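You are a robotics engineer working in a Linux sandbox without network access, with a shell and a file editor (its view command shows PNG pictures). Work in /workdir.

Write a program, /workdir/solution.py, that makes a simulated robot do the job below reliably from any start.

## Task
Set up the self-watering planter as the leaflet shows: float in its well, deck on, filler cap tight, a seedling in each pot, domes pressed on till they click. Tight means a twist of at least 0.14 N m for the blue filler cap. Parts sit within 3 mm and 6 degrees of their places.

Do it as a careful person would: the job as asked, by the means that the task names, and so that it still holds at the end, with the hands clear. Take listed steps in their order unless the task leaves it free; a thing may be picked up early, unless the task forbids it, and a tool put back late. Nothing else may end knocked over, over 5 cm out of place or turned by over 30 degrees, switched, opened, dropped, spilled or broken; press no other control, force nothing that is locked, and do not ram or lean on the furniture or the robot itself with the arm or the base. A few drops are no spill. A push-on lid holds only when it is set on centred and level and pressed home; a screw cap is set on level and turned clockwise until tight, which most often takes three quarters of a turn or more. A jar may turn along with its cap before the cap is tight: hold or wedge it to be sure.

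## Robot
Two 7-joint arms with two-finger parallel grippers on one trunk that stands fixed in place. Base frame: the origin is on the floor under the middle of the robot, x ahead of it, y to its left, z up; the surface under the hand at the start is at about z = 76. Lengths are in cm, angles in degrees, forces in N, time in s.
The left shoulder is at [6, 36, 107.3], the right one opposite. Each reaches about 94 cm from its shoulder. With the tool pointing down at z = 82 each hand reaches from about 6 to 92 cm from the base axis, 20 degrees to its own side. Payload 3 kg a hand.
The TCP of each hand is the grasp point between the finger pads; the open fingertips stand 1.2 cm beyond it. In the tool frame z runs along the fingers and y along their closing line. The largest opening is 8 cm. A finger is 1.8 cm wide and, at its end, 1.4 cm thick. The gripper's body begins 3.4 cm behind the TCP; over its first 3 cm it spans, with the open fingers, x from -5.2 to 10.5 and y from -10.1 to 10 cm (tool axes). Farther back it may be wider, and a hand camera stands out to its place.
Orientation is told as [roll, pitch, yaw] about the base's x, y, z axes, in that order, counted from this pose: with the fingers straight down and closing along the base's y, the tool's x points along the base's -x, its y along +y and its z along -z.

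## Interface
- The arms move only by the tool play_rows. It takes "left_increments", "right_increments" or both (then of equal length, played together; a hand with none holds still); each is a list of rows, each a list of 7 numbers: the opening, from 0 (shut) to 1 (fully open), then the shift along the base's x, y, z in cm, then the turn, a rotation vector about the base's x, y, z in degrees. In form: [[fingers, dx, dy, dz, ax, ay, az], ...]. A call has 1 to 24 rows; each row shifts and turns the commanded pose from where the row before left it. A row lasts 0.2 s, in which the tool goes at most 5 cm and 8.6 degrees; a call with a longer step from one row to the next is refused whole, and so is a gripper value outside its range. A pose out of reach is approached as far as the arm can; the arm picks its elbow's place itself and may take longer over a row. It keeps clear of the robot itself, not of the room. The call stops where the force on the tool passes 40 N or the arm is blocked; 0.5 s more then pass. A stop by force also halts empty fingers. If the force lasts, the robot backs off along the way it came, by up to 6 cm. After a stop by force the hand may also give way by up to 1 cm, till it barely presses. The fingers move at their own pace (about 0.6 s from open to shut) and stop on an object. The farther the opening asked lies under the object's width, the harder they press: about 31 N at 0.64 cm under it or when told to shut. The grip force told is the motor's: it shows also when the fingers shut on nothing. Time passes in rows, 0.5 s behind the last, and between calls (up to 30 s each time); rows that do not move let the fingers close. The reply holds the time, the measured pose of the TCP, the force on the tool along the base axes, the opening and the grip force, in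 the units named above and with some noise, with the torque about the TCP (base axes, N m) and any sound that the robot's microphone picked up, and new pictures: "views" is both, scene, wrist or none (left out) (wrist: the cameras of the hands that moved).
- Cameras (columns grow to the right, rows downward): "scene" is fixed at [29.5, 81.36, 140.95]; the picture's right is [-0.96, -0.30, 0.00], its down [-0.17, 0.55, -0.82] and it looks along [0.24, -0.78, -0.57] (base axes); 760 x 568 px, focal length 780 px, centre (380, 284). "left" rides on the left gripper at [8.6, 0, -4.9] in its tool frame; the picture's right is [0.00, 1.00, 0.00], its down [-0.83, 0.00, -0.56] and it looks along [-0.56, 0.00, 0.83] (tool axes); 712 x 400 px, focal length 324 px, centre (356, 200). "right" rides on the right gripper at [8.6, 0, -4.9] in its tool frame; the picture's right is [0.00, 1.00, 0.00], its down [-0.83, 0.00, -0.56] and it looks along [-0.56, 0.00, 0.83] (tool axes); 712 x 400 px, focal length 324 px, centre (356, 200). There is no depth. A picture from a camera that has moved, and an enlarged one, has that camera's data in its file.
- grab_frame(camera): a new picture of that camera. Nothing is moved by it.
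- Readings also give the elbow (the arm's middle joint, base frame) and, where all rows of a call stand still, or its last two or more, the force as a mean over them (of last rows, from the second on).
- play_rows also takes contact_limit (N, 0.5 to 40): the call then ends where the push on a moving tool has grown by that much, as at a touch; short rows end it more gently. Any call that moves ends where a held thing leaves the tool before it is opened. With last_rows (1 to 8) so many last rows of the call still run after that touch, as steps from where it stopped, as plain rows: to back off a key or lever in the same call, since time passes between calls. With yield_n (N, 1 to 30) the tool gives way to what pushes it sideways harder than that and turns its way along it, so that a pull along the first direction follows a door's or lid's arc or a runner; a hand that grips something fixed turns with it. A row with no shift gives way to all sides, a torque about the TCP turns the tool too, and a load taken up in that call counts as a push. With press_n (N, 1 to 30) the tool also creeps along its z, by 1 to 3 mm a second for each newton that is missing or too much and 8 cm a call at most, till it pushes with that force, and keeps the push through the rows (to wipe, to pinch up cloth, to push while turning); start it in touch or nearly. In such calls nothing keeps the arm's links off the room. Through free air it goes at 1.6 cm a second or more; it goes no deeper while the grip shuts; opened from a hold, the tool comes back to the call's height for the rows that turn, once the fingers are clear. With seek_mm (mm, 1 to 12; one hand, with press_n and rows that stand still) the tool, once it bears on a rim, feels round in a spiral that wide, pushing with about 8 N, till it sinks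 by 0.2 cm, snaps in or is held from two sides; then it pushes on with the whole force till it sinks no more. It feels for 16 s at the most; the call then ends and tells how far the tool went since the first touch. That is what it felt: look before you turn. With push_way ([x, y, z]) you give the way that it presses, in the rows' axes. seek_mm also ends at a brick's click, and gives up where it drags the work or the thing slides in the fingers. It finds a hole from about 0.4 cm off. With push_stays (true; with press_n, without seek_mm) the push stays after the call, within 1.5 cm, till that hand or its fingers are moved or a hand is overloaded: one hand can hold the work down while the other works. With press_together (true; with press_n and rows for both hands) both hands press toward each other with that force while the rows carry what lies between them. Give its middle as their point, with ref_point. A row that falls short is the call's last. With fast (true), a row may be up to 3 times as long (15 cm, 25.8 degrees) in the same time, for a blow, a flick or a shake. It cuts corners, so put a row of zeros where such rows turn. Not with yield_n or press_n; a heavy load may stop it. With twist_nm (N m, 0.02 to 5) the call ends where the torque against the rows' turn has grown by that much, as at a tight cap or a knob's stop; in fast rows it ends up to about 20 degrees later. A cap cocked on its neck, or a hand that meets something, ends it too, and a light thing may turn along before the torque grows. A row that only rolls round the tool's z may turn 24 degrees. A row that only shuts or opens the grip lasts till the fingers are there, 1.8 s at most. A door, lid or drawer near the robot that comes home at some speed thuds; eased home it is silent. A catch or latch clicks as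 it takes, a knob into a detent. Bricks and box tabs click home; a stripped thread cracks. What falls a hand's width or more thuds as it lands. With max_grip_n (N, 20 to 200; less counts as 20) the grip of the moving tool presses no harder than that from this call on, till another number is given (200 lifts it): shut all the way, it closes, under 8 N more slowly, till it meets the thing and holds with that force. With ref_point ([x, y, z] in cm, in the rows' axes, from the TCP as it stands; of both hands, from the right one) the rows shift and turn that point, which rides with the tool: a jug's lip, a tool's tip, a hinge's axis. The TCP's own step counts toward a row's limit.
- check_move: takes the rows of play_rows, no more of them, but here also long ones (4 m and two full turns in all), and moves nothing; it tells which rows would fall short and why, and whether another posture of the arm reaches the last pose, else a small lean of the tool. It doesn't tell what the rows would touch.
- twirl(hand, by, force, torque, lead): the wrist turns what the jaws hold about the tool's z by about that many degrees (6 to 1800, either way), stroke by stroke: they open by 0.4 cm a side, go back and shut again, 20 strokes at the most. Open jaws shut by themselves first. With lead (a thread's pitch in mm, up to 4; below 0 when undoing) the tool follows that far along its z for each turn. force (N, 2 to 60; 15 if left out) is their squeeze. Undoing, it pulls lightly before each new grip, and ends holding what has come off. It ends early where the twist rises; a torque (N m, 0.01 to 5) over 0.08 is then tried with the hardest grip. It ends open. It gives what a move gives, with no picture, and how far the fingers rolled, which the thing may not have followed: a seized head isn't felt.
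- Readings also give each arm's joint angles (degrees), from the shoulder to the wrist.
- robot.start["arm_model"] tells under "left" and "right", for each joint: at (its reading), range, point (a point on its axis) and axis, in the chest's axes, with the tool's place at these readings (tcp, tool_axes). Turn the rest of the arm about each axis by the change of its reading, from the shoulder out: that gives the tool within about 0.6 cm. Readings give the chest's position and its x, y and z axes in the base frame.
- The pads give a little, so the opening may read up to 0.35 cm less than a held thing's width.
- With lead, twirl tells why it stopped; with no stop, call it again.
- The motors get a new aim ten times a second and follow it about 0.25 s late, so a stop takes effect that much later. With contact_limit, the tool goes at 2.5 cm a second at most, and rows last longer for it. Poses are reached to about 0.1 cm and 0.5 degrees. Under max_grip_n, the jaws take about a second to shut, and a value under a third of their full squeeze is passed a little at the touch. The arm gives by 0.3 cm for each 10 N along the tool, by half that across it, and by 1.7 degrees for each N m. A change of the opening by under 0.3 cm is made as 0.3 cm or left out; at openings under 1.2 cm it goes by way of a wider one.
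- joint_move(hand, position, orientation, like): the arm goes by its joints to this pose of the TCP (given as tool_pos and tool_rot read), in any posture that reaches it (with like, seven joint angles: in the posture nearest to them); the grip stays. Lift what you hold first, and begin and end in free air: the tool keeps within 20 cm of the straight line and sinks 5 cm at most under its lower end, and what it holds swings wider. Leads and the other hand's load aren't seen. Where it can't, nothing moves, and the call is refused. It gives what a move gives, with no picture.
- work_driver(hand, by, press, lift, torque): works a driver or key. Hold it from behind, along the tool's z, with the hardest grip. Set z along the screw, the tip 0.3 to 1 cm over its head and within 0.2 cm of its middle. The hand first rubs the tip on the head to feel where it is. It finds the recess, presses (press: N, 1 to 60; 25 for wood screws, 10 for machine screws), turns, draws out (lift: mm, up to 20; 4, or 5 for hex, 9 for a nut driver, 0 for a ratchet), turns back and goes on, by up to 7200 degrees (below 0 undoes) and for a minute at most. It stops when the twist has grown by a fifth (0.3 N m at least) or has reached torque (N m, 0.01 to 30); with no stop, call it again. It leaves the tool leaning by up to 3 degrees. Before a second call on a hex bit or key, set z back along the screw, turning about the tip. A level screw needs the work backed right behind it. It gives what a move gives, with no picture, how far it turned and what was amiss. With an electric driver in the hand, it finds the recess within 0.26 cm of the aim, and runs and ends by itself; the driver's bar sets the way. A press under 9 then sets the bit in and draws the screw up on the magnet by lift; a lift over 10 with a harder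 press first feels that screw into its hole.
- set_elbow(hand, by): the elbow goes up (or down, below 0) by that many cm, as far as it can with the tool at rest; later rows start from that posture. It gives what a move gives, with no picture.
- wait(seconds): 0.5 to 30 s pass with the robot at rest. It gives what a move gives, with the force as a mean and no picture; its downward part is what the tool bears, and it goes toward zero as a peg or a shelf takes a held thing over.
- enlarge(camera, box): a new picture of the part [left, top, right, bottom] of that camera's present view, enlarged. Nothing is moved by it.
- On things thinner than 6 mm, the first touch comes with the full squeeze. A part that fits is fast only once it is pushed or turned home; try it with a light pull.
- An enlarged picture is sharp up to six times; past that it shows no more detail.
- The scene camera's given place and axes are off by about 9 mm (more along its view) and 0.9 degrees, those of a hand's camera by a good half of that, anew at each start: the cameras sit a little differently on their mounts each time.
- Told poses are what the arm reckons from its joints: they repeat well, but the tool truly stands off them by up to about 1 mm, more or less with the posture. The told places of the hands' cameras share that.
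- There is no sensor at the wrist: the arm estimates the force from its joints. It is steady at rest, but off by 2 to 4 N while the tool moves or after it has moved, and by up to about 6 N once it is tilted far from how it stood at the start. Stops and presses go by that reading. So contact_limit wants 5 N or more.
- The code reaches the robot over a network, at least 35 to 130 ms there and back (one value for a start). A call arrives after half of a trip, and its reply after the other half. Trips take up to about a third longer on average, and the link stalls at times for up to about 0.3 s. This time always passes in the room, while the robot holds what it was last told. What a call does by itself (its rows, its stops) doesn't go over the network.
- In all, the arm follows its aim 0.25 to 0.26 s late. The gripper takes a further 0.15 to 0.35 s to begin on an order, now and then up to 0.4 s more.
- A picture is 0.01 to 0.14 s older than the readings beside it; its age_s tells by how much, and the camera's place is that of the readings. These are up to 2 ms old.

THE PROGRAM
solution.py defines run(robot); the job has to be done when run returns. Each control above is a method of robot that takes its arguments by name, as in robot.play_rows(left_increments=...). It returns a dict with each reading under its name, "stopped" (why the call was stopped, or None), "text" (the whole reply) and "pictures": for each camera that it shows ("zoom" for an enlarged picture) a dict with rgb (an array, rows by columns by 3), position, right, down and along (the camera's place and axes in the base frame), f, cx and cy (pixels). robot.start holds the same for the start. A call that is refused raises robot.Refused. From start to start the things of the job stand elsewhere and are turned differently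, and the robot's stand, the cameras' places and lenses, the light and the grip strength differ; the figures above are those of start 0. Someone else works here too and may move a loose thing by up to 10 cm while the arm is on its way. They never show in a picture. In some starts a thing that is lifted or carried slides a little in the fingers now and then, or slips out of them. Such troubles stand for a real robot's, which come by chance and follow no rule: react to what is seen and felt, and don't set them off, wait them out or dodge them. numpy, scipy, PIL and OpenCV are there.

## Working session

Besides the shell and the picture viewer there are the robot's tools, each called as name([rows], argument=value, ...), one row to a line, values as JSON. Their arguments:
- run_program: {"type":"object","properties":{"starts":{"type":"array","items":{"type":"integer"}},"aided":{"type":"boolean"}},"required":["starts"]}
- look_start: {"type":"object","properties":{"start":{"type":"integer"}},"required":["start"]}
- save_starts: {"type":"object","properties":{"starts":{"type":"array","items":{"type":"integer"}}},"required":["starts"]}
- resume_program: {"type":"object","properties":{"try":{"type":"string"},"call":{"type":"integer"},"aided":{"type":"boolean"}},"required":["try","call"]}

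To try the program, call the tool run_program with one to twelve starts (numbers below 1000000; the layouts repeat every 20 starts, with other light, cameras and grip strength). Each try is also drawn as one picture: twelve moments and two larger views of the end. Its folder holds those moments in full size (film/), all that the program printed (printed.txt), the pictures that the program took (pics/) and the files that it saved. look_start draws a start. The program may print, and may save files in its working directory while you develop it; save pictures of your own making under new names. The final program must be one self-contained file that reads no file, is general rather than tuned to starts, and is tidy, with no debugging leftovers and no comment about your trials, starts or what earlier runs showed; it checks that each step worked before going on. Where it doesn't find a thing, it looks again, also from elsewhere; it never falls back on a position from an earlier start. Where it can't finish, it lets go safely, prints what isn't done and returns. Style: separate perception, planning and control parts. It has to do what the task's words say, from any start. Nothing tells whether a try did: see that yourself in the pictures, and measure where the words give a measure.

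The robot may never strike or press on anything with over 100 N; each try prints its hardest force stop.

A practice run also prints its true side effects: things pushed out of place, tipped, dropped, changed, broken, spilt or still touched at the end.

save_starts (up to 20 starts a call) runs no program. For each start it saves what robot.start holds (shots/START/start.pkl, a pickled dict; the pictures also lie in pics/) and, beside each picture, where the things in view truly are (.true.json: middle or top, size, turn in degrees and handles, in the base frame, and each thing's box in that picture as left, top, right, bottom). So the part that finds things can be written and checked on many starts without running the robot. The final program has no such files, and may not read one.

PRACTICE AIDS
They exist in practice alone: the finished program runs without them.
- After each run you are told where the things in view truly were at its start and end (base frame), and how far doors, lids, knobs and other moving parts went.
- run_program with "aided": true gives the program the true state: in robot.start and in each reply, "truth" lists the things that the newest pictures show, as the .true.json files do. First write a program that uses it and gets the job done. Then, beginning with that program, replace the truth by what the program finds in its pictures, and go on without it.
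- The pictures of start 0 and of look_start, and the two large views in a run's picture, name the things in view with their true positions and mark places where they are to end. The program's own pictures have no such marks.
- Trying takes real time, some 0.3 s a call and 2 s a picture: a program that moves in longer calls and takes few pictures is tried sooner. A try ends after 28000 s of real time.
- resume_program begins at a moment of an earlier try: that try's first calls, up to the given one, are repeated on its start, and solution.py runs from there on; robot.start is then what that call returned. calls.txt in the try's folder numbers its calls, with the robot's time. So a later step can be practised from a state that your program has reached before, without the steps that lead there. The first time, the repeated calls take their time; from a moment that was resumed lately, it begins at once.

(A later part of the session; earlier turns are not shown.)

View /workdir/v/a.png

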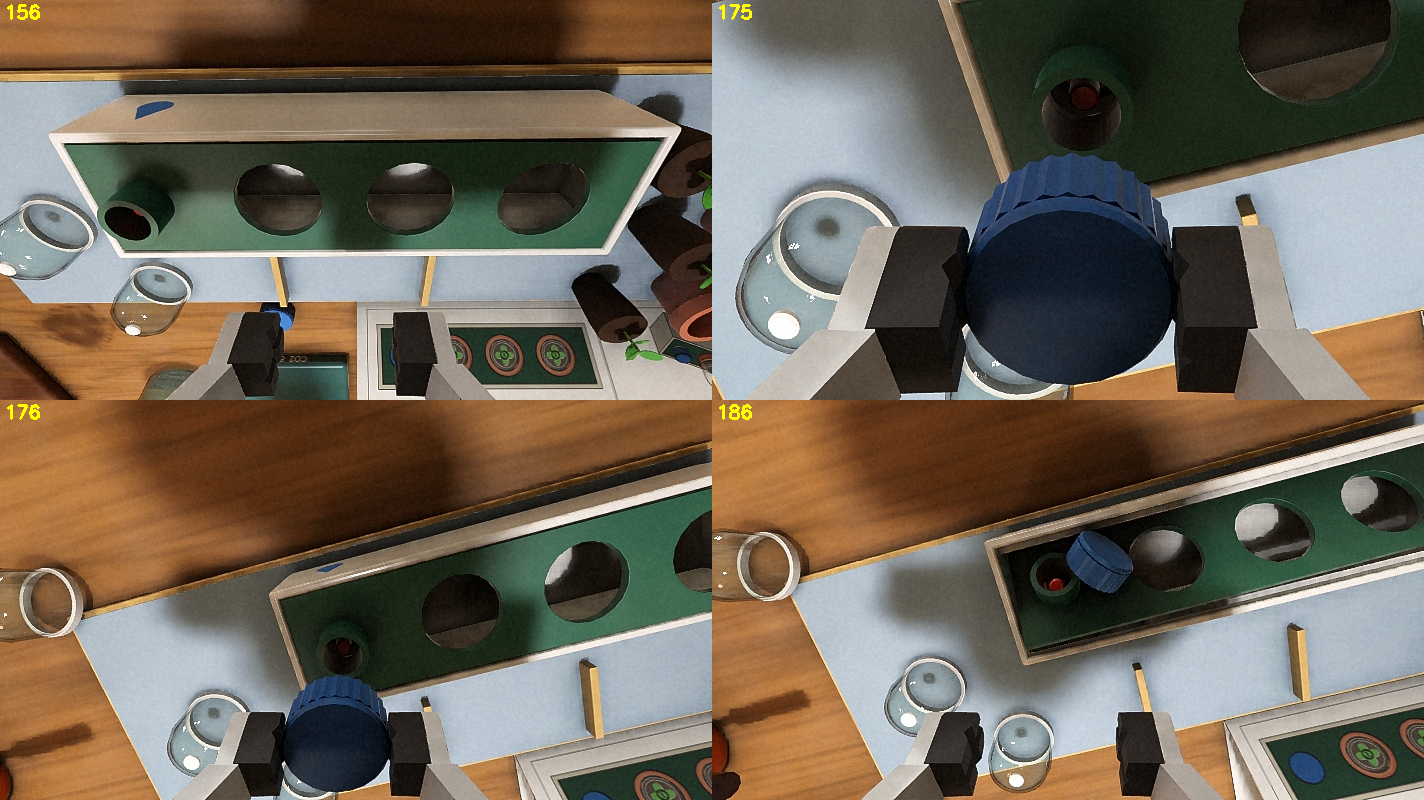

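```bash
cd /workdir && cat src/10_parts.py
```

```text
# ======================================================================================================
# Part models: each in its own frame, z up, with the origin in the middle of its foot
# ======================================================================================================

def circle(radius, z, x=0.0, gap=0.35):
    """Points along a level circle, and its direction at each."""
    a = np.linspace(0, 2 * np.pi, max(10, int(2 * np.pi * radius / gap)), endpoint=False)
    return np.c_[x + radius * np.cos(a), radius * np.sin(a), z + 0 * a], np.c_[-np.sin(a), np.cos(a), 0 * a]


def line(a, b, gap=0.35):
    a, b = np.array(a, float), np.array(b, float)
    n = max(2, int(norm(b - a) / gap))
    return a + ((np.arange(n) + 0.5) / n)[:, None] * (b - a), np.tile(unit(b - a), (n, 1))


def rectangle(x, y, z, gap=0.7):
    corners = [(x, y, z), (-x, y, z), (-x, -y, z), (x, -y, z)]
    return joined(line(corners[i - 1], corners[i], gap) for i in range(4))


def joined(curves):
    return tuple(np.vstack(part) for part in zip(*curves))


def box_skin(low, high, gap):
    """Points over the faces of a box."""
    points = grid(*(np.linspace(a, b, int(np.ceil((b - a) / gap)) + 1) for a, b in zip(low, high)))
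    return points[box_distance(points, low, high) > -1e-3]


class Shape:
    """A box. Other shapes tell their own solid, edges and colours."""

    round = False

    def __init__(self, name, low, high):
        self.name, self.low, self.high = name, np.array(low, float), np.array(high, float)
        self.middle, self.height = (self.low + self.high) / 2, self.high[2]
        self.skin = box_skin(low, high, max(1.0, max(self.high - self.low) / 16))
        self.edges = rectangle(high[0], high[1], high[2])
        self.patches = []

    def distance(self, points):
        """Signed distance to the room that the thing takes up."""
        return box_distance(points, self.low, self.high)

    def opaque(self, points):
        return self.distance(points) < -0.03

    def curves(self, eye):
        return self.edges

    def hides(self, points, eye):
        """Which of the points the thing covers for that eye."""
        way = eye - points + 1e-9
        a, b = (self.low - points) / way, (self.high - points) / way
        enter, leave = np.minimum(a, b).max(axis=1).clip(0), np.maximum(a, b).min(axis=1).clip(max=1)
        hit = enter < leave
        along = enter[hit, None] + (leave - enter)[hit, None] * np.linspace(0.1, 0.99, 20) ** 1.6
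        hit[hit] = self.opaque(points[hit, None] + along[..., None] * way[hit, None]).any(axis=1)
        return hit

    def outline(self, eye):
        """The points and directions of the edges that show from there."""
        points, tangents = self.curves(eye)
        shown = ~self.hides(points, eye)
        return points[shown], tangents[shown]


class Turned(Shape):
    """A body of revolution, given by (radius, height) pairs."""

    round = True
    CELL, MARGIN = 0.025, 4.0

    def __init__(self, name, profile, rims, walls, patches, solid=None):
        self.radius, height = np.max(profile, axis=0)
        super().__init__(name, (-self.radius, -self.radius, 0), (self.radius, self.radius, height))
        inside = self.section(profile)
        self.distances = self.CELL * (ndimage.distance_transform_edt(~inside) - ndimage.distance_transform_edt(inside))
        self.solid = ndimage.binary_erosion(self.section(solid or profile), iterations=2, border_value=1)
        self.walls = walls
        self.edges = joined(circle(r, z) for r, z in rims)
        self.patches = [(colour, joined(circle(r, z, gap=0.8) for r, z in rings)[0]) for colour, rings in patches]
        steps = [np.linspace(a, b, int(norm(np.subtract(b, a)) / 0.9) + 2) for a, b in zip(profile, profile[1:])]
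        self.skin = joined(circle(r, z, gap=0.7) for r, z in np.unique(np.vstack(steps), axis=0) if r > 0)[0]

    def section(self, profile):
        size = np.array([self.height + 2 * self.MARGIN, self.radius + self.MARGIN]) / self.CELL
        corners = np.rint((np.array(profile) + [0, self.MARGIN]) / self.CELL).astype(np.int32)
        return cv2.fillPoly(np.zeros(size.astype(int), np.uint8), [corners], 1) > 0

    def look_up(self, table, points):
        row = np.rint((points[..., 2] + self.MARGIN) / self.CELL).astype(int)
        column = np.rint(np.hypot(points[..., 0], points[..., 1]) / self.CELL).astype(int)
        return table[row.clip(0, table.shape[0] - 1), column.clip(0, table.shape[1] - 1)]

    def distance(self, points):
        return np.maximum(self.look_up(self.distances, points), super().distance(points))

    def opaque(self, points):
        return self.look_up(self.solid, points)

    def curves(self, eye):
        curves = [self.edges]
        for (r0, z0), (r1, z1) in self.walls:
            grazing = (r0 + (r1 - r0) / (z1 - z0) * (eye[2] - z0)) / max(np.hypot(eye[0], eye[1]), 1e-6)
            if abs(grazing) < 0.97:
                for a in np.arctan2(eye[1], eye[0]) + np.arccos(grazing) * np.array([1, -1]):
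                    out = np.array([np.cos(a), np.sin(a), 0])
                    curves.append(line(r0 * out + z0 * EZ, r1 * out + z1 * EZ))
        return joined(curves)


class Cap(Turned):
    """Its top edge is rounded and shows where the sight line grazes it; on the near side, the knurl's end shows."""

    def curves(self, eye):
        core, along = circle(1.42, 1.3, gap=0.25)
        out, normal = np.cross(along, EZ), unit(np.cross(eye - core, along))
        normal *= np.sign(np.sum(normal * (out + EZ), axis=1, keepdims=True))
        near_side = np.sum((eye - core) * out, axis=1, keepdims=True) > 0.2
        return joined([super().curves(eye), (core + np.where(near_side, 0.19 * out - 0.09 * EZ, 0.2 * normal), along)])


class Trough(Shape):
    """An open box with rounded edges, a ledge for the deck along each long wall, and the float's well."""

    HALF, WALL, HEIGHT, FLOOR, ROUNDING = (13.49, 3.7), 0.47, 5.8, 0.4, 0.16
    LEDGE_Y, LEDGE_Z = 2.8, 5.27
    WELL_X, WELL_OUTER, WELL_INNER, WELL_TOP = 10.4, 1.26, 0.91, 3.41

    def __init__(self):
        (x, y), top = self.HALF, self.HEIGHT
        super().__init__("trough", (-x, -y, 0), (x, y, top))
        self.edges = joined([*(line((-12.5, at, self.LEDGE_Z), (12.5, at, self.LEDGE_Z), 1.2) for at in (-self.LEDGE_Y, self.LEDGE_Y)),
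                             *(circle(r, self.WELL_TOP, self.WELL_X, 0.25) for r in (self.WELL_OUTER, self.WELL_INNER))])
        self.patches = [("white", grid(span(12, 2), (-3, 0, 3), (top,))),
                        ("not white", rectangle(x + 3.5, y + 4, 2.0, 3.0)[0])]

    def curves(self, eye):
        """A rounded edge shows sharply only where the sight line grazes it."""
        curves, r = [self.edges], self.ROUNDING
        for (out, along, half, length), side in itertools.product(((EX, EY, *self.HALF), (EY, EX, *self.HALF[::-1])), (1, -1)):
            for inset, z, facing, up in ((r, self.HEIGHT - r, 1, 1), (self.WALL - r, self.HEIGHT - r, -1, 1), (r, r + 0.07, 1, -1)):
                axis = side * (half - inset) * out + z * EZ
                normal = unit(np.cross(eye - axis, along))
                normal = normal * np.sign(normal[2] * up)
                if (normal @ out) * side * facing > -0.05:
                    point, reach = axis + r * normal, (length - 0.6) * along
                    curves.append(line(point - reach, point + reach, 0.03 * length + 0.2))
        return joined(curves)

    def opaque(self, points):
        return self.distance(points) < -0.09

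    def distance(self, points):
        x, y = np.subtract(self.HALF, self.WALL)
        hollow = np.minimum(box_distance(points, (-x, -y, self.LEDGE_Z), (x, y, 99)),
                            box_distance(points, (-x, -self.LEDGE_Y, self.FLOOR), (x, self.LEDGE_Y, 99)))
        walls = np.maximum(super().distance(points), -hollow)
        out = np.hypot(points[..., 0] - self.WELL_X, points[..., 1])
        well = np.maximum(np.maximum(out - self.WELL_OUTER, self.WELL_INNER - out), points[..., 2] - self.WELL_TOP)
        return np.minimum(walls, np.maximum(well, -points[..., 2]))


class Deck(Shape):
    HALF, THICKNESS = (12.9, 3.1), 0.5
    HOLES_X, HOLE = (-8.8, -2.4, 4.0), 2.1
    NECK_X, NECK_OUTER, NECK_INNER, NECK_TOP = 10.4, 1.28, 0.94, 2.12

    def __init__(self):
        (x, y), top = self.HALF, self.THICKNESS
        super().__init__("deck", (-x, -y, 0), (x, y, self.NECK_TOP))
        self.skin = np.vstack([box_skin((-x, -y, 0), (x, y, top), 1.3),
                               circle(self.NECK_OUTER, self.NECK_TOP, self.NECK_X)[0]])
        self.edges = joined([rectangle(x, y, top), *(circle(self.HOLE, top, hole) for hole in self.HOLES_X),
                             circle(self.NECK_OUTER, self.NECK_TOP, self.NECK_X, 0.25),
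                             circle(self.NECK_INNER, self.NECK_TOP, self.NECK_X, 0.25)])
        face = grid(span(12, 1.5), span(2.6, 1.3), (top,))
        self.patches = [("green", face[self.distance(face) < 0.05]),
                        ("not green", rectangle(x + 1.5, y + 1.5, top, 2.5)[0]),
                        ("not green", joined(circle(0.8, top, hole) for hole in self.HOLES_X)[0])]

    def distance(self, points):
        x, y = self.HALF
        plate = box_distance(points, (-x, -y, 0), (x, y, self.THICKNESS))
        holes = np.min([np.hypot(points[..., 0] - hole, points[..., 1]) for hole in self.HOLES_X], axis=0)
        out = np.hypot(points[..., 0] - self.NECK_X, points[..., 1])
        neck = np.maximum(out - self.NECK_OUTER, abs(points[..., 2] - self.NECK_TOP / 2) - self.NECK_TOP / 2)
        return np.maximum(np.minimum(plate, neck), np.maximum(self.HOLE - holes, self.NECK_INNER - out))


class Stand(Shape):
    """The two battens on which the deck lies at first, in the deck's frame."""

    def __init__(self):
        super().__init__("deck's stand", (-6.4, -3.1, -1.2), (6.4, 3.1, 0))

    def distance(self, points):
        return np.maximum(super().distance(points), 5.6 - abs(points[..., 0]))


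class Board(Shape):
    HALF, THICKNESS, RIM = (30.0, 10.0), 1.1, 0.22

    def __init__(self):
        (x, y), top = self.HALF, self.THICKNESS
        super().__init__("work board", (-x, -y, 0), (x, y, top))
        self.edges = rectangle(x - self.RIM, y - self.RIM, top)
        inside, around = rectangle(x - 1.2, y - 1.2, top, 3.0)[0], rectangle(x + 1.2, y + 1.2, top, 3.0)[0]
        self.patches = [("grey blue", inside), ("not wood", inside), ("not grey blue", around)]


class Leaflet(Shape):
    """A sheet that leans back on a prop: its foot along x at -y, its top edge at RIDGE_Y."""

    HALF, HEIGHT, RIDGE_Y = (21.0, 9.65), 26.5, 5.4

    def __init__(self):
        (x, y), top = self.HALF, self.HEIGHT
        super().__init__("leaflet", (-x, -y, 0), (x, y, top))
        corners = [(x, -y, 0), (-x, -y, 0), (-x, self.RIDGE_Y, top), (x, self.RIDGE_Y, top)]
        self.edges = joined(line(corners[i - 1], corners[i], 1.0) for i in range(4))
        face = grid(span(19, 3.8), np.linspace(0.04, 0.8, 8))
        around = np.vstack([grid((-23, 23), np.linspace(0.04, 0.8, 8)), grid(span(19, 2.4), (-0.08,))])
        self.patches = [(colour, np.c_[at[:, 0], (y + self.RIDGE_Y) * at[:, 1] - y, top * at[:, 1]])
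                        for colour, at in (("white", face), ("not white", around))]

    def distance(self, points):
        y = self.HALF[1]
        face = (points + y * EY) @ unit([0, -self.HEIGHT, y + self.RIDGE_Y])
        return np.maximum(face, super().distance(points))


TROUGH, DECK, STAND, BOARD, LEAFLET = Trough(), Deck(), Stand(), Board(), Leaflet()

FLOAT = Turned("float",
               profile=[(0, 0), (0.85, 0), (0.85, 2.25), (0.19, 2.25), (0.19, 4.67), (0.4, 4.67), (0.4, 5.6), (0, 5.6)],
               solid=[(0, 0.15), (0.85, 0.15), (0.85, 2.25), (0.19, 2.25), (0.19, 4.7), (0.39, 4.7), (0.39, 5.53), (0, 5.53)],
               rims=[(0.85, 0.15), (0.85, 2.25), (0.39, 4.69), (0.39, 5.53)],
               walls=[((0.85, 0), (0.85, 2.25)), ((0.19, 2.25), (0.19, 4.67)), ((0.4, 4.67), (0.4, 5.6))],
               patches=[("red", [(0.1, 4.8), (0.1, 5.3), (0.01, 4.0)])])
CAP = Cap("filler cap",
          profile=[(0, 1.25), (1.35, 1.25), (1.35, 0), (1.65, 0), (1.65, 1.5), (0, 1.5)],
          solid=[(0, 0.03), (1.6, 0.03), (1.6, 1.3), (1.45, 1.48), (0, 1.48)],
          rims=[(1.62, 0.02)],
          walls=[((1.65, 0.1), (1.65, 1.2))],
          patches=[("blue", [(0.4, 1.5), (1.2, 1.5)])])
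POT = Turned("pot",
             profile=[(0, 0), (1.64, 0), (2.08, 3), (2.35, 3), (2.35, 4), (1.83, 4), (1.42, 0.4), (0, 0.4)],
             rims=[(1.64, 0), (2.35, 3), (2.35, 4), (1.83, 4)],
             walls=[((1.64, 0), (2.08, 3)), ((2.35, 3), (2.35, 4))],
             patches=[("clay", [(2.1, 4), (2.1, 3.3), (1.6, 1.8), (1.3, 0.5)])])
PLUG = Turned("seedling",
              profile=[(0, 0), (1.3, 0), (1.65, 3.5), (1.65, 4.5), (1.3, 5.5), (1.3, 6.6), (0, 6.6)],
              solid=[(0, 0), (1.3, 0), (1.65, 3.5), (1.65, 4.5), (0.1, 4.5), (0.1, 5.8), (1, 5.9), (1, 6.4), (0, 6.4)],
              rims=[(1.3, 0.14), (1.65, 4.49)],
              walls=[((1.3, 0), (1.65, 3.5)), ((1.65, 3.5), (1.65, 4.5))],
              patches=[("soil", [(0.9, 0.5), (1.1, 2.0), (1.2, 3.5)]), ("leaf", [(0.3, 6.1)])])
DOME = Turned("dome",
              profile=[(2.15, 0), (2.41, 0), (2.41, 0.5), (2.34, 3.0), (1.7, 3.9), (0.5, 4.45), (0.5, 4.7), (0, 4.7),
                       (0, 4.3), (1.6, 3.8), (2.15, 2.9)],
              solid=[(2.15, 0), (2.41, 0), (2.41, 0.5), (2.15, 0.5)],
              rims=[(2.14, 0), (2.42, 0), (2.42, 0.5), (2.14, 0.5), (0.5, 4.62)],
              walls=[((2.35, 1.2), (2.35, 2.9))],
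              patches=[("white line", [(2.25, 0.25)]), ("white line", [(0.1, 4.6)])])


class Thing:
    """One thing on the table, where it was last seen, and how well its edges and all of it met the pictures."""

    def __init__(self, shape, pose):
        self.shape, self.pose = shape, pose
        self.match = self.score = 0.0

    @property
    def name(self):
        return self.shape.name

    @property
    def certainty(self):
        """For a thing that was expected here: good edges will do, as shadow and glare upset colours."""
        return max(self.score, self.match - 0.08)

    @property
    def middle(self):
        return self.pose.to_world(self.shape.middle)

    @property
    def skin(self):
        return self.pose.to_world(self.shape.skin)

    def distance(self, points):
        return self.shape.distance(self.pose.to_local(points))

    def outline(self, eye):
        points, tangents = self.shape.outline(self.pose.to_local(eye))
        return self.pose.to_world(points), tangents @ self.pose.R.T

    def move_to(self, pose):
        """Takes a new pose; a round thing keeps its turn about its axis, which can't be seen."""
        self.pose = Pose(pose.p, self.pose.R).aligned(pose.axis) if self.shape.round else pose

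    def hides(self, points, eye):
        return self.shape.hides(self.pose.to_local(points), self.pose.to_local(eye))


class Assembly(Shape):
    """The planter as far as it is built, in the frame of its trough. Only the plainest parts lend it their edges."""

    def __init__(self, things):
        super().__init__("planter", TROUGH.low, TROUGH.high)
        self.parts = [Thing(thing.shape, things[0].pose.inverse() @ thing.pose) for thing in things]
        top = max(self.parts, key=lambda part: part.shape is DECK)
        self.patches = [(colour, top.pose.to_world(points)) for colour, points in top.shape.patches[:2]]

    def outline(self, eye):
        curves = []
        for part in self.parts:
            if part.shape in (TROUGH, DECK, POT):
                points, tangents = part.outline(eye)
                hidden = np.any([other.hides(points, eye) & (other is not part) for other in self.parts], axis=0)
                curves.append((points[~hidden], tangents[~hidden]))
        return joined(curves)
```

```bash
cd /workdir && cat src/60_arm.py; cat dev/t56.py; python dev/t56.py "filler cap"
```

```text
# ======================================================================================================
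# Control: one arm, its gripper and its camera
# ======================================================================================================

class Arm:
    """Sends rows to one arm and keeps its readings. What it holds (load) rides with it, at hold in the tool frame."""

    GRIP_N, MOST_ROWS = 20, 24

    def __init__(self, robot, hand):
        self.robot, self.hand = robot, hand
        self.kinematics, self.camera = Kinematics(hand, robot.start), Camera()
        self.load = self.hold = self.grips = None
        self.snaps, self.attempts, self.leaning = 0, 0, False
        self.read(robot.start)
        self.order = min(self.opening, 8.0)
        self.lens = View(self.camera, robot.start["pictures"][hand], self.pose, self.opening)
        self.eye = self.pose.inverse() @ self.lens.told
        self.home = Pose([35, 54 * SIDE[hand], 108], TOOL_DOWN)
        self.bulk_at_home = self.kinematics.bulk(self.kinematics.joints(self.home)[None])[0]

    def read(self, reply):
        R = Rotation.from_euler("xyz", reply[f"{self.hand}_tool_rot"], degrees=True).as_matrix()
        self.pose = Pose(reply[f"{self.hand}_tool_pos"], R @ TOOL_DOWN)
        self.opening = reply[f"{self.hand}_opening"]
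        self.force = np.array(reply[f"{self.hand}_contact_force"])
        self.joints = np.array(reply[f"{self.hand}_joint angles"])
        if self.load:
            self.load.pose = self.pose @ self.hold

    def call(self, control, **arguments):
        try:
            reply = getattr(self.robot, control)(**arguments)
        except self.robot.Refused as refusal:
            raise Trouble(f"{control} was refused: {refusal}") from refusal
        self.read(reply)
        self.snaps += "snap" in str(reply.get("heard"))
        return reply

    def rows(self, poses):
        return [[self.order / 8, *map(float, b.p - a.p), *map(float, turn_vector(b.R @ a.R.T))]
                for a, b in zip([self.pose] + poses, poses)]

    def play(self, poses, **options):
        """Moves through the poses, a row for each; returns the last reply."""
        rows = self.rows(poses)
        for first in range(0, len(rows), self.MOST_ROWS):
            reply = self.call("play_rows", **{f"{self.hand}_increments": rows[first:first + self.MOST_ROWS]}, **options)
            was_leaning, self.leaning = self.leaning, "leant on" in reply["text"]
            if self.leaning and not was_leaning:
                raise Trouble(f"the {self.hand} arm brushed against something")
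            if reply["stopped"]:
                break
        if self.load and reply["stopped"]:
            self.call("wait", seconds=1.0)
        if self.load and self.opening < self.grips.width / 2 - 0.1:
            load, self.load = self.load, None
            raise Lost(load, f"the {load.name} slipped out of the fingers")
        return reply

    def path(self, waypoints, step, turn_step, eased=False):
        return [pose for a, b in zip([self.pose] + waypoints, waypoints)
                for pose in self.kinematics.between(a, b, step, turn_step, eased)]

    def can_follow(self, waypoints):
        """Asks the robot whether it reaches all along that way from its present posture."""
        rows = self.rows(self.path(waypoints, 40, 50))
        try:
            return "every row is in reach" in self.robot.check_move(**{f"{self.hand}_increments": rows})["text"]
        except self.robot.Refused:
            return False

    def follow(self, waypoints, step=4.8):
        """Moves through free air. After a push the arm aims deeper than it stands, so a miss is made up for."""
        goal = waypoints[-1]
        reply = self.play(self.path(waypoints, step, 8.3, eased=True) + [goal])
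        if not reply["stopped"] and 0.4 < self.pose.off(goal)[0] < 2.5:
            reply = self.play(self.path([goal], step, 8.3) + [goal])
        if reply["stopped"] or self.pose.off(goal)[0] > 1.0:
            raise Trouble(f"the {self.hand} arm did not get where it should: {reply['stopped'] or 'it fell short'}")

    def wound_up(self, by):
        """Whether a joint stands that far from the posture that the plans reckon with."""
        return abs(self.joints - self.kinematics.joints(self.pose)).max() > by

    def unwind(self):
        orientation = Rotation.from_matrix(self.pose.R @ TOOL_DOWN).as_euler("xyz", degrees=True)
        self.call("joint_move", hand=self.hand, position=self.pose.p.tolist(), orientation=orientation.tolist(),
                  like=self.kinematics.joints(self.pose).tolist())

    def settle(self, pose):
        """Goes to a pose close by, and corrects what is left."""
        self.follow([pose], 2.0)
        for _ in range(2):
            if np.any(np.greater(self.pose.off(pose), (0.025, 0.15))):
                self.follow([pose])

    def feel(self, *stages, limit=6.0):
        """Moves through (pose, cm a row) stages till the tool touches something; returns the reply."""
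        poses = [self.pose]
        for pose, step in stages:
            poses += self.kinematics.between(poses[-1], pose, step, 3.0)
        return self.play(poses[1:], contact_limit=limit)

    def press(self, force, rows=6, **options):
        return self.play([self.pose] * rows, press_n=force, **options)

    def twirl(self, by, torque, pitch):
        """Turns what lies between the fingers; returns how far they rolled, and whether it came to bear that torque."""
        text = self.call("twirl", hand=self.hand, by=by, force=25, torque=torque, lead=pitch)["text"]
        self.order = self.opening
        rolled = re.search(r"fingers rolled: -?([\d.]+)", text)
        return float(rolled[1]) if rolled else 0.0, "torque asked" in text

    def open_to(self, opening):
        self.order = opening
        self.play([self.pose] * 2, max_grip_n=self.GRIP_N)

    def aimed(self, point, yaw, lean, distance):
        """The tool pose at which the camera looks at the point from that distance."""
        R = tool_rotation(yaw, lean)
        return Pose(point - R @ self.eye.along(distance).p, R)

    def look(self, points=None):
        """A picture of all that the camera sees, or an enlarged one of the given points."""
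        if points is None:
            reply = self.robot.grab_frame(camera=self.hand)
        else:
            size = self.lens.size
            pixels = self.lens.pixels((self.pose @ self.eye @ self.camera.mount).to_local(points)).clip(0, size)
            half = size / 2 * np.clip(np.max(np.ptp(pixels, axis=0) / size) * 1.1, 1 / 6, 0.995)
            centre = np.clip((pixels.min(axis=0) + pixels.max(axis=0)) / 2, half, size - half)
            reply = self.robot.enlarge(camera=self.hand, box=[*map(float, centre - half), *map(float, centre + half)])
        return View(self.camera, next(iter(reply["pictures"].values())), self.pose, self.opening)


import glob,re,sys
name=sys.argv[1]
for f in sorted(glob.glob('/workdir/runs/0[23]*/trace.txt')):
    cur=None;out=[]
    for l in open(f):
        m=re.search(r' take (\w+) (.*?) w',l)
        if m: cur=m[2]
        if cur==name:
            if 'stopped in row' in l and 'contact_limit' in l: out.append('x')
            if 'seek_mm' in l: out.append('SEEK')
            m=re.search(r'lowered left (\S+) .* F (\[.*\])',l)
            if m: out.append(m[1])
            m=re.search(r'seen_in '+name+r' (\w+) \[\((\S+), (\S+), .*?\), \(\S+, (\S+), \[\S+, \S+, (\S+)\], (\S+)\)',l)
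            if m: out.append(f'{m[1][0]}({m[3]}/{m[4]} z{m[5]} t{m[6]})')
            m=re.search(r'base trough .* err(\[.*\])',l)
            if m: out.append(re.sub(' +',' ',m[1]))
    if out: print(f.split('/')[-2].replace('start',''),*out)
025_0 F(0.21/0.24 z-0.04 t5.8) x 0.27 x SEEK -0.09 T(0.53/0.54 z0.08 t1.2) x T(0.72/0.76 z-0.44 t3.4)
025_10 0.05 T(0.68/0.71 z0.11 t2.0) x T(0.63/0.69 z-0.4 t2.0)
025_11 F(0.24/0.32 z-0.68 t6.6) -0.01 T(0.67/0.7 z0.52 t14.5) x T(0.69/0.73 z-0.42 t3.6)
025_15 0.02 T(0.72/0.71 z0.08 t2.1) x T(0.7/0.7 z-0.51 t2.9)
025_3 -0.03 F(0.46/0.71 z-0.91 t2.1) T(0.66/0.76 z-0.98 t2.9) x F(0.41/0.51 z-0.54 t7.9) F(0.23/0.76 z-0.97 t2.6) 0.14 T(0.72/0.56 z-0.17 t2.8) x T(0.57/0.68 z-0.93 t2.6) x F(0.37/0.51 z-0.31 t3.4) F(0.24/0.71 z-0.98 t3.0)
025_5 0.03 T(0.71/0.72 z0.12 t0.5) x T(0.7/0.71 z-0.51 t3.0)
026_41 x SEEK -0.07 T(0.71/0.7 z0.1 t2.8) x T(0.73/0.74 z-0.45 t3.1)
026_42 -0.01 T(0.7/0.71 z0.06 t0.6) x T(0.72/0.73 z-0.42 t8.2)
026_44 x SEEK -0.16 T(0.55/0.52 z-0.2 t7.5) x T(0.72/0.73 z-0.44 t3.3)
026_51 x SEEK -0.12 T(0.66/0.66 z0.02 t2.9) x T(0.73/0.73 z-0.55 t3.3)
026_52 F(0.24/0.28 z-0.79 t16.1) 0.00 T(0.69/0.67 z0.01 t1.3) x T(0.71/0.73 z-0.54 t2.5)
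026_56 0.04 T(0.65/0.68 z0.04 t1.6) x T(0.64/0.66 z-0.4 t8.4)
026_57 0.03 T(0.68/0.7 z0.1 t2.6) x T(0.7/0.73 z-0.5 t2.6)
026_58 x SEEK -0.17 T(0.64/0.65 z0.02 t1.6) x T(0.71/0.73 z-0.52 t3.1)
027_51 x SEEK -0.09 T(0.66/0.67 z0.02 t3.1) x T(0.71/0.72 z-0.51 t3.1)
027_63 0.00 T(0.69/0.69 z0.04 t2.2) x T(0.69/0.69 z-0.55 t7.7)
027_66 -0.00 T(0.71/0.69 z0.1 t2.5) x T(0.68/0.72 z-0.38 t3.6)
027_67 0.01 T(0.69/0.68 z0.01 t1.2) x T(0.67/0.67 z-0.47 t8.5)
027_69 0.03 F(0.18/0.47 z1.28 t2.8) F(0.3/0.65 z-0.42 t18.5) F(0.28/0.33 z-0.69 t8.5)
027_73 x SEEK -0.02 T(0.65/0.67 z0.0 t1.9) x T(0.65/0.68 z-0.57 t3.4)
027_74 x SEEK -0.18 x T(0.73/0.75 z-0.35 t2.9)
027_79 0.05 T(0.71/0.73 z-0.61 t4.4) x T(0.74/0.74 z-0.44 t2.9)
030_63 x 0.06
030_69 x -0.01
030_79 x SEEK -0.12 0.26 x 0.29 0.30
031_60 x -0.04 T(0.64/0.64 z0.03 t2.1) x T(0.66/0.69 z-0.4 t8.7)
031_62 x 0.12 T(0.7/0.69 z-0.11 t1.7) x T(0.73/0.75 z-0.41 t8.0)
031_64 x -0.01 T(0.56/0.49 z-0.16 t7.7) x T(0.75/0.78 z-0.38 t2.0)
031_65 x 0.23 F(0.29/0.31 z0.31 t7.8) F(0.22/0.24 z-0.85 t7.5) F(0.14/0.23 z-0.23 t1.9) F(0.17/0.18 z-0.72 t5.4) F(0.21/0.23 z-0.67 t7.7) F(0.2/0.21 z-0.82 t3.9) x
031_68 0.00 T(0.73/0.76 z0.11 t7.1) x T(0.69/0.69 z-0.41 t8.0)
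031_69 -0.02 T(0.68/0.7 z0.11 t0.7) x T(0.7/0.68 z-0.59 t2.9)
031_70 0.04 T(0.67/0.71 z0.07 t2.7) x T(0.66/0.71 z-0.48 t3.0)
031_75 -0.01 T(0.69/0.69 z0.07 t3.4) x T(0.68/0.68 z-0.6 t2.1)
```

```bash
cd /workdir && cat src/30_world.py src/42_hand.py
```

```text
# ======================================================================================================
# Perception: what is known of the table, kept up to date from new pictures
# ======================================================================================================

COUNTS = {FLOAT: 1, CAP: 1, POT: 3, PLUG: 3, DOME: 3}
STAND_Z = TABLE_Z + BOARD.THICKNESS - STAND.low[2]


class Seat:
    """Where a part belongs on another (its base), how far above that the two first meet, and how far it then goes in."""

    # How far aside, high and tilted a seated part may seem: the trough's white walls and a seedling's soil show poorly.
    LEEWAY = {DECK: (0.7, 0.18, 3.2), PLUG: (0.6, 0.7, 10)}

    def __init__(self, shape, base, offset, entry, travel=0.0):
        self.shape, self.base, self.offset, self.entry, self.travel = shape, base, offset, entry, travel

    @property
    def pose(self):
        return self.base.pose @ self.offset

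    @property
    def up(self):
        return self.base.pose.axis

    def depth(self, thing):
        return -self.pose.to_local(thing.pose.p)[2]

    def holds(self, thing):
        """Whether the thing sits here."""
        pose = self.pose.along(-np.clip(self.depth(thing), 0, self.travel))
        off = pose.to_local(thing.middle) - self.shape.middle
        angle = angle_between(pose.axis, thing.pose.axis) if self.shape.round else pose.off(thing.pose)[1]
        limits = self.LEEWAY.get(self.shape, (0.3, 0.3, 5))
        return thing.shape is self.shape and np.all(np.less((norm(off[:2]), abs(off[2]), angle), limits))


class World:
    """The known things, and those of them that belong to the planter by now (fitted)."""

    def __init__(self):
        self.things, self.fitted, self.level = [], [], None
        self.clutter, self.doubted_places = Clutter(), []

    def of(self, *shapes):
        return [thing for thing in self.things if thing.shape in shapes]

    def one(self, shape):
        return self.of(shape)[0]

    def loose(self, *shapes):
        return [thing for thing in self.of(*shapes) if thing not in self.fitted]

    def others(self, *things):
        return [other for other in self.things if other not in things and other.shape is not BOARD]

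    def missing(self):
        return [shape for shape, count in COUNTS.items() if len(self.of(shape)) < count]

    def ground(self, without=None):
        bearers = self.of(BOARD, STAND, TROUGH, DECK) + [thing for thing in self.fitted if thing.shape.round]
        return Ground([thing for thing in bearers if thing is not without])

    def stands_firm(self, trough):
        """Whether the trough is level, and borne wherever something will be pressed onto it."""
        under = Ground(self.of(BOARD)).under(trough.pose.to_world(rectangle(12.5, 1.6, 0)[0]))
        return trough.pose.tilt < 2 and np.ptp(under) < 0.3

    def is_on_planter(self, thing):
        return np.all(abs(self.one(TROUGH).pose.to_local(thing.middle)[:2]) < TROUGH.HALF)

    def seats(self, shape):
        trough, deck = self.one(TROUGH), self.one(DECK)
        pots = [pot for pot in self.of(POT) if pot in self.fitted]
        pots.sort(key=lambda pot: deck.pose.to_local(pot.pose.p)[0])
        places = {FLOAT: [(trough, TROUGH.WELL_X, 0.8, 2.6)],
                  DECK: [(trough, 0, 5.3, 1.1)],
                  CAP: [(deck, DECK.NECK_X, 1.55, 0.57, 0.6)],
                  POT: [(deck, x, -2.5, 3.0) for x in DECK.HOLES_X],
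                  PLUG: [(pot, 0, 0.4, 3.6) for pot in pots],
                  DOME: [(pot, 0, 4.1, 2.9, 0.1) for pot in pots]}
        return [Seat(shape, base, Pose([x, 0, z]), *lengths) for base, x, z, *lengths in places[shape]]

    def search(self, thing, views):
        return Search(thing.shape, views, self.ground(thing), self.others(thing))

    def shift(self, thing, pose):
        """Gives the thing a new pose; the whole planter goes along with a part of it."""
        before = thing.pose
        thing.move_to(pose)
        if thing in self.fitted:
            motion = (thing.pose @ before.inverse()).rigid()
            for other in self.fitted:
                if other is not thing:
                    other.pose = motion @ other.pose

    def find_large(self, board, views, close_views):
        """Finds deck, trough and leaflet around the board, and calibrates the cameras on the first two."""
        clear = clearest_views(views, board.middle, [], 6)
        deck = Search(DECK, clear, Ground(height=STAND_Z)).long_thing(board.middle, 24)
        calibrate([deck], views + close_views, [])
        trough = Search(TROUGH, clear, Ground([board])).long_thing(board.middle, 24, (0.3, 4))
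        if min(deck.score, trough.score) < 0.3 or calibrate([deck, trough], views + close_views, [deck, trough]) < 0.6:
            raise Trouble("the trough and the deck don't show clearly")
        board = Search(BOARD, views, Ground(), [deck, trough]).long_thing(board.middle, 2)
        leaflet = Search(LEAFLET, views[::2], Ground(), [deck, trough]).long_thing(board.middle, 36)
        self.things, self.fitted = [board, deck, trough] + [leaflet] * (leaflet.score > 0.25), [trough]
        self.level = trough.pose.p[2]

    def find_parts(self, shape, views, centre, half):
        """Adds the missing parts of that kind that show around the centre; returns the places of doubtful ones."""
        def distinct(things):
            kept = []
            for thing in sorted(things, key=lambda thing: -thing.score):
                if all(norm(thing.middle - other.middle) > 1.4 * shape.radius for other in kept + self.of(shape)):
                    kept.append(thing)
            return kept

        wanted, others, ground, found = COUNTS[shape] - len(self.of(shape)), self.others(), self.ground(), []
        for spot in Search(shape, views, ground, others).spots(centre[:2] - half, centre[:2] + half, wanted + 4):
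            clear = clearest_views(views, spot, others, 5)
            if clear and sum(thing.score > 0.65 for thing in distinct(found)) < wanted:
                found.append(Search(shape, clear, ground, others).round_thing(spot))
        found = distinct(found)
        self.things += [thing for thing in found[:wanted] if thing.score > LIKELY]
        return [thing.middle for thing in found if 0.25 < thing.score <= LIKELY]

    def find_again(self, thing, views):
        """Finds the planter, or the loose deck, within a hand's width of where it was."""
        others = [other for other in self.loose(DECK, *COUNTS) if other is not thing]
        if thing in self.fitted:
            thing = self.one(TROUGH)
            found = Search(Assembly(self.fitted), views, Ground(self.of(BOARD)), others).long_thing(thing.middle, 14, (0.3, 4))
        else:
            on_stand = Search(DECK, views, Ground(height=STAND_Z), others).long_thing(thing.middle, 14, (0.3, 4))
            found = self.search(thing, views).fallen_thing(thing.middle, 14, on_stand)
        if found.certainty < LIKELY:
            raise Lost(thing, f"the {thing.name} is not to be found")
        self.shift(thing, found.pose)
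        if thing in self.fitted and abs(thing.pose.p[2] - self.level) > 0.3:
            self.level = thing.pose.p[2]

    def refit(self, thing, views):
        """Brings the place of a thing up to date."""
        search, standing = self.search(thing, views), thing.pose.tilt < 1.5 or thing in self.fitted
        found = search.near(thing.pose, 0.03 if standing else 5, height=0.08 if standing else 0.2)
        if thing in self.loose(*COUNTS) and found.match < (0.68 if standing else 0.6):
            other = search.round_thing(thing.middle)
            if other.match > found.match + 0.08 and other.score > found.score:
                found = other
        if found.certainty < LIKELY or angle_between(found.pose.axis, thing.pose.axis) > 25:
            raise Lost(thing, f"the {thing.name} is no longer as it was seen")
        self.shift(thing, found.pose)

    def refit_planter(self, views):
        """Brings the planter's place up to date. It slides about, but keeps its height and its tilt."""
        trough = self.one(TROUGH)
        search = Search(Assembly(self.fitted), views, None, self.others(*self.fitted))
        found = search.near(trough.pose.at_height(self.level), 0.03, height=0.02)
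        if found.match < 0.45:
            raise Lost(trough, "the planter is no longer where it was seen")
        self.shift(trough, found.pose)

    def refit_base(self, base, view):
        """Corrects the planter's place from a close picture of that part of it."""
        found = self.search(base, [view]).fitted(Belief(base.pose, (0.1, 0.1, 0.01), (0.03, 0.03, 0.05)), 0.2)
        if found.match > 0.4:
            self.shift(base, found.pose)

    def seen_in(self, seat, thing, views):
        """Whether the pictures show the thing in that seat; if so, it belongs to the planter from now on."""
        def best(shift, tilt, reach):
            starts = [seat.pose.along(-depth) for depth in np.arange(0, seat.travel + 0.1, 0.3)]
            return max((search.fitted(Belief(start, shift, tilt), reach) for start in starts), key=lambda found: found.match)

        search = self.search(thing, views)
        seated, free = best(0.05, 0.3, 0.2), best(0.5, 5, 0.6)
        found = free if free.match > seated.match + 0.12 else seated
        shows = seated.certainty > (0.35 if thing.shape in (FLOAT, PLUG) else LIKELY) or free.score > SURE
        if not (shows and seat.holds(found)):
            return False
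        self.admit(thing, seat, seat.depth(found))
        return True

    def admit(self, thing, seat, depth):
        thing.pose = seat.pose.along(-np.clip(depth, 0, seat.travel))
        self.things += [thing] * (thing not in self.things)
        self.fitted += [thing] * (thing not in self.fitted)

    def find_seated(self, shape, views):
        """Looks whether a missing part sits in one of its seats."""
        for seat in self.seats(shape):
            if seat.base in self.fitted and shape in self.missing() and not any(map(seat.holds, self.of(shape))):
                self.seen_in(seat, Thing(shape, seat.pose), views)

    def check_neighbours(self, view, but):
        """Sees that the loose parts that the picture should show plainly are there. Each place is doubted but once."""
        for thing in self.loose(*COUNTS):
            plain = view.scale(thing.middle) > 9 and view.shows(thing.skin, self.others(thing)).mean() > 0.9
            if plain and thing is not but and all(norm(thing.middle - place) > 1 for place in self.doubted_places):
                if self.search(thing, [view]).near(thing.pose, 2, 0.6).certainty < 0.35:
                    self.doubted_places.append(thing.middle)
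                    raise Lost(thing, f"a {thing.name} is no longer where it was seen")


# ======================================================================================================
# Planning: the hand, and the ways to hold each part
# ======================================================================================================

TIP = box_skin((-0.9, 0, -0.6), (0.9, 1.45, 1.2), 0.5)
ROOT = box_skin((-1.05, 0, -3.4), (1.05, 1.45, -0.6), 0.75)
ROOT[:, 1] += np.interp(ROOT[:, 2], (-2.4, -0.6), (1.15, 0))
BODY = np.vstack([box_skin((-2.1, -10.2, -10), (2.1, 10.2, -3.4), 1.4),
                  box_skin((-5.2, -1.9, -8.2), (-2.8, 1.9, -4.5), 1.3),
                  box_skin((7, -1.6, -8.8), (11, 1.6, -4.3), 1.3),
                  line((2.5, 0, -8.5), (8, 0, -5), 1.0)[0],
                  box_skin((-3.2, -9, -15), (3.2, 9, -10.5), 2.3)])


def hand_points(opening):
    """Groups of points over the hand, in the tool frame, each with the gap that it should keep."""
    def both(finger):
        return np.vstack([(finger + opening / 2 * EY) * [1, side, 1] for side in (1, -1)])
    return [(both(TIP), 0.3), (both(ROOT), 0.5), (BODY, 1.2)]


class Grips:
    """The tool poses, in a part's own frame, in which it can be held, and how much each is to be avoided."""

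    def __init__(self, width, pads, yaws=(0,), leans=range(-170, 181, 10), spare=1.6, back=0.0, frame=Pose()):
        self.width, self.opening, self.release = width, width + spare, width + 0.6 * spare
        self.poses, self.costs = [], []
        for (*pad, cost), yaw, lean in itertools.product(pads, yaws, leans):
            self.poses.append(frame @ Pose(pad, tool_rotation(yaw, lean)).along(-PAD - back))
            self.costs.append(cost)


def by_fingertips(width, *heights):
    return Grips(width, [(0, 0, z, 0) for z in heights], (0, 7.5), spare=1.0, back=0.5)


def end_to_end(shape, out):
    """Grips on a lying part's two ends, that far above its axis."""
    return Grips(shape.height, [(shape.height / 2, 0, out, 0)], (90, -90), span(20, 10), 1.2, frame=Pose(R=turn(-90 * EY)))


GRIPS = {
    FLOAT: Grips(0.8, [(0, 0, 5.2, 0), (0.6, 0, 5.2, 2), (-0.6, 0, 5.2, 2)], spare=2.2),
    CAP: Grips(3.3, [(0, 0, 1.08, 0), (0, 0, 1.42, 1.5), (0, 0, 0.75, 0), (0, 0, 0.42, 0), (0, 0, 0.08, 1.5)]),
    POT: Grips(4.7, [(0, 0, 3.5, 0), (0, 0, 4.2, 0.5), (0, 0, 4.5, 4)]),
    PLUG: Grips(3.3, [(0, 0, 4.0, 0), (0, 0, 4.75, 0.5), (0, 0, 5.0, 4)]),
    DOME: Grips(4.75, [(0, 0, 1.9, 0), (0, 0, 2.4, 0.5), (0, 0, 1.3, 0.5)]),
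    DECK: Grips(2.2, [(0.8, 0, 0.25, 0), (0.8, 0, 1.03, 5)], yaws=(90, -90), leans=(0,), spare=2.2),
    TROUGH: Grips(0.95, [(0, 3.25, 5.0, 0), (0, -3.25, 5.0, 0)], yaws=(0, 180), leans=(0,), spare=1.8),
}
# Poorer grips, which will do to move a part out of a tight place.
SPARE_GRIPS = {
    FLOAT: [by_fingertips(1.7, 0.6, 1.6), end_to_end(FLOAT, 0.3)],
    CAP: [by_fingertips(3.3, 0.4, 1.1), end_to_end(CAP, 1.0)],
    POT: [by_fingertips(4.7, 3.5), by_fingertips(3.8, 1.0), end_to_end(POT, 1.55)],
    PLUG: [by_fingertips(3.3, 4.0, 3.0), by_fingertips(3.0, 1.2)],
    DOME: [by_fingertips(4.75, 1.0, 2.2), end_to_end(DOME, 0.3)],
    DECK: [Grips(2.2, [(x, 0, z, abs(x) + 6 * z) for x in (0.8, -5.6) for z in (0.25, 0.65, 1.03)], (90, -90), span(40, 10), 1.6)],
}

# The tilt at which each part lies on its side; one from which it falls onto its foot, and one onto its side.
LYING = {FLOAT: 90, CAP: 90, POT: 79, PLUG: 84, DOME: 89}
RIGHTING = {FLOAT: 12, CAP: 28, POT: 16, PLUG: 12, DOME: 24}
TOPPLING = {FLOAT: 90, CAP: 102, POT: 115, PLUG: 84, DOME: 110}


def spins(pose, shape, step=15):
    """The poses that are all the same for that shape; the first has its y level."""
    if not shape.round:
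        return [pose]
    first = Pose(pose.p, tilted(pose.tilt, bearing(pose.axis) if pose.tilt > 3 else 0.0)).aligned(pose.axis)
    return [first @ Pose(R=R) for R in yawed(np.arange(0, 360, step))]
```

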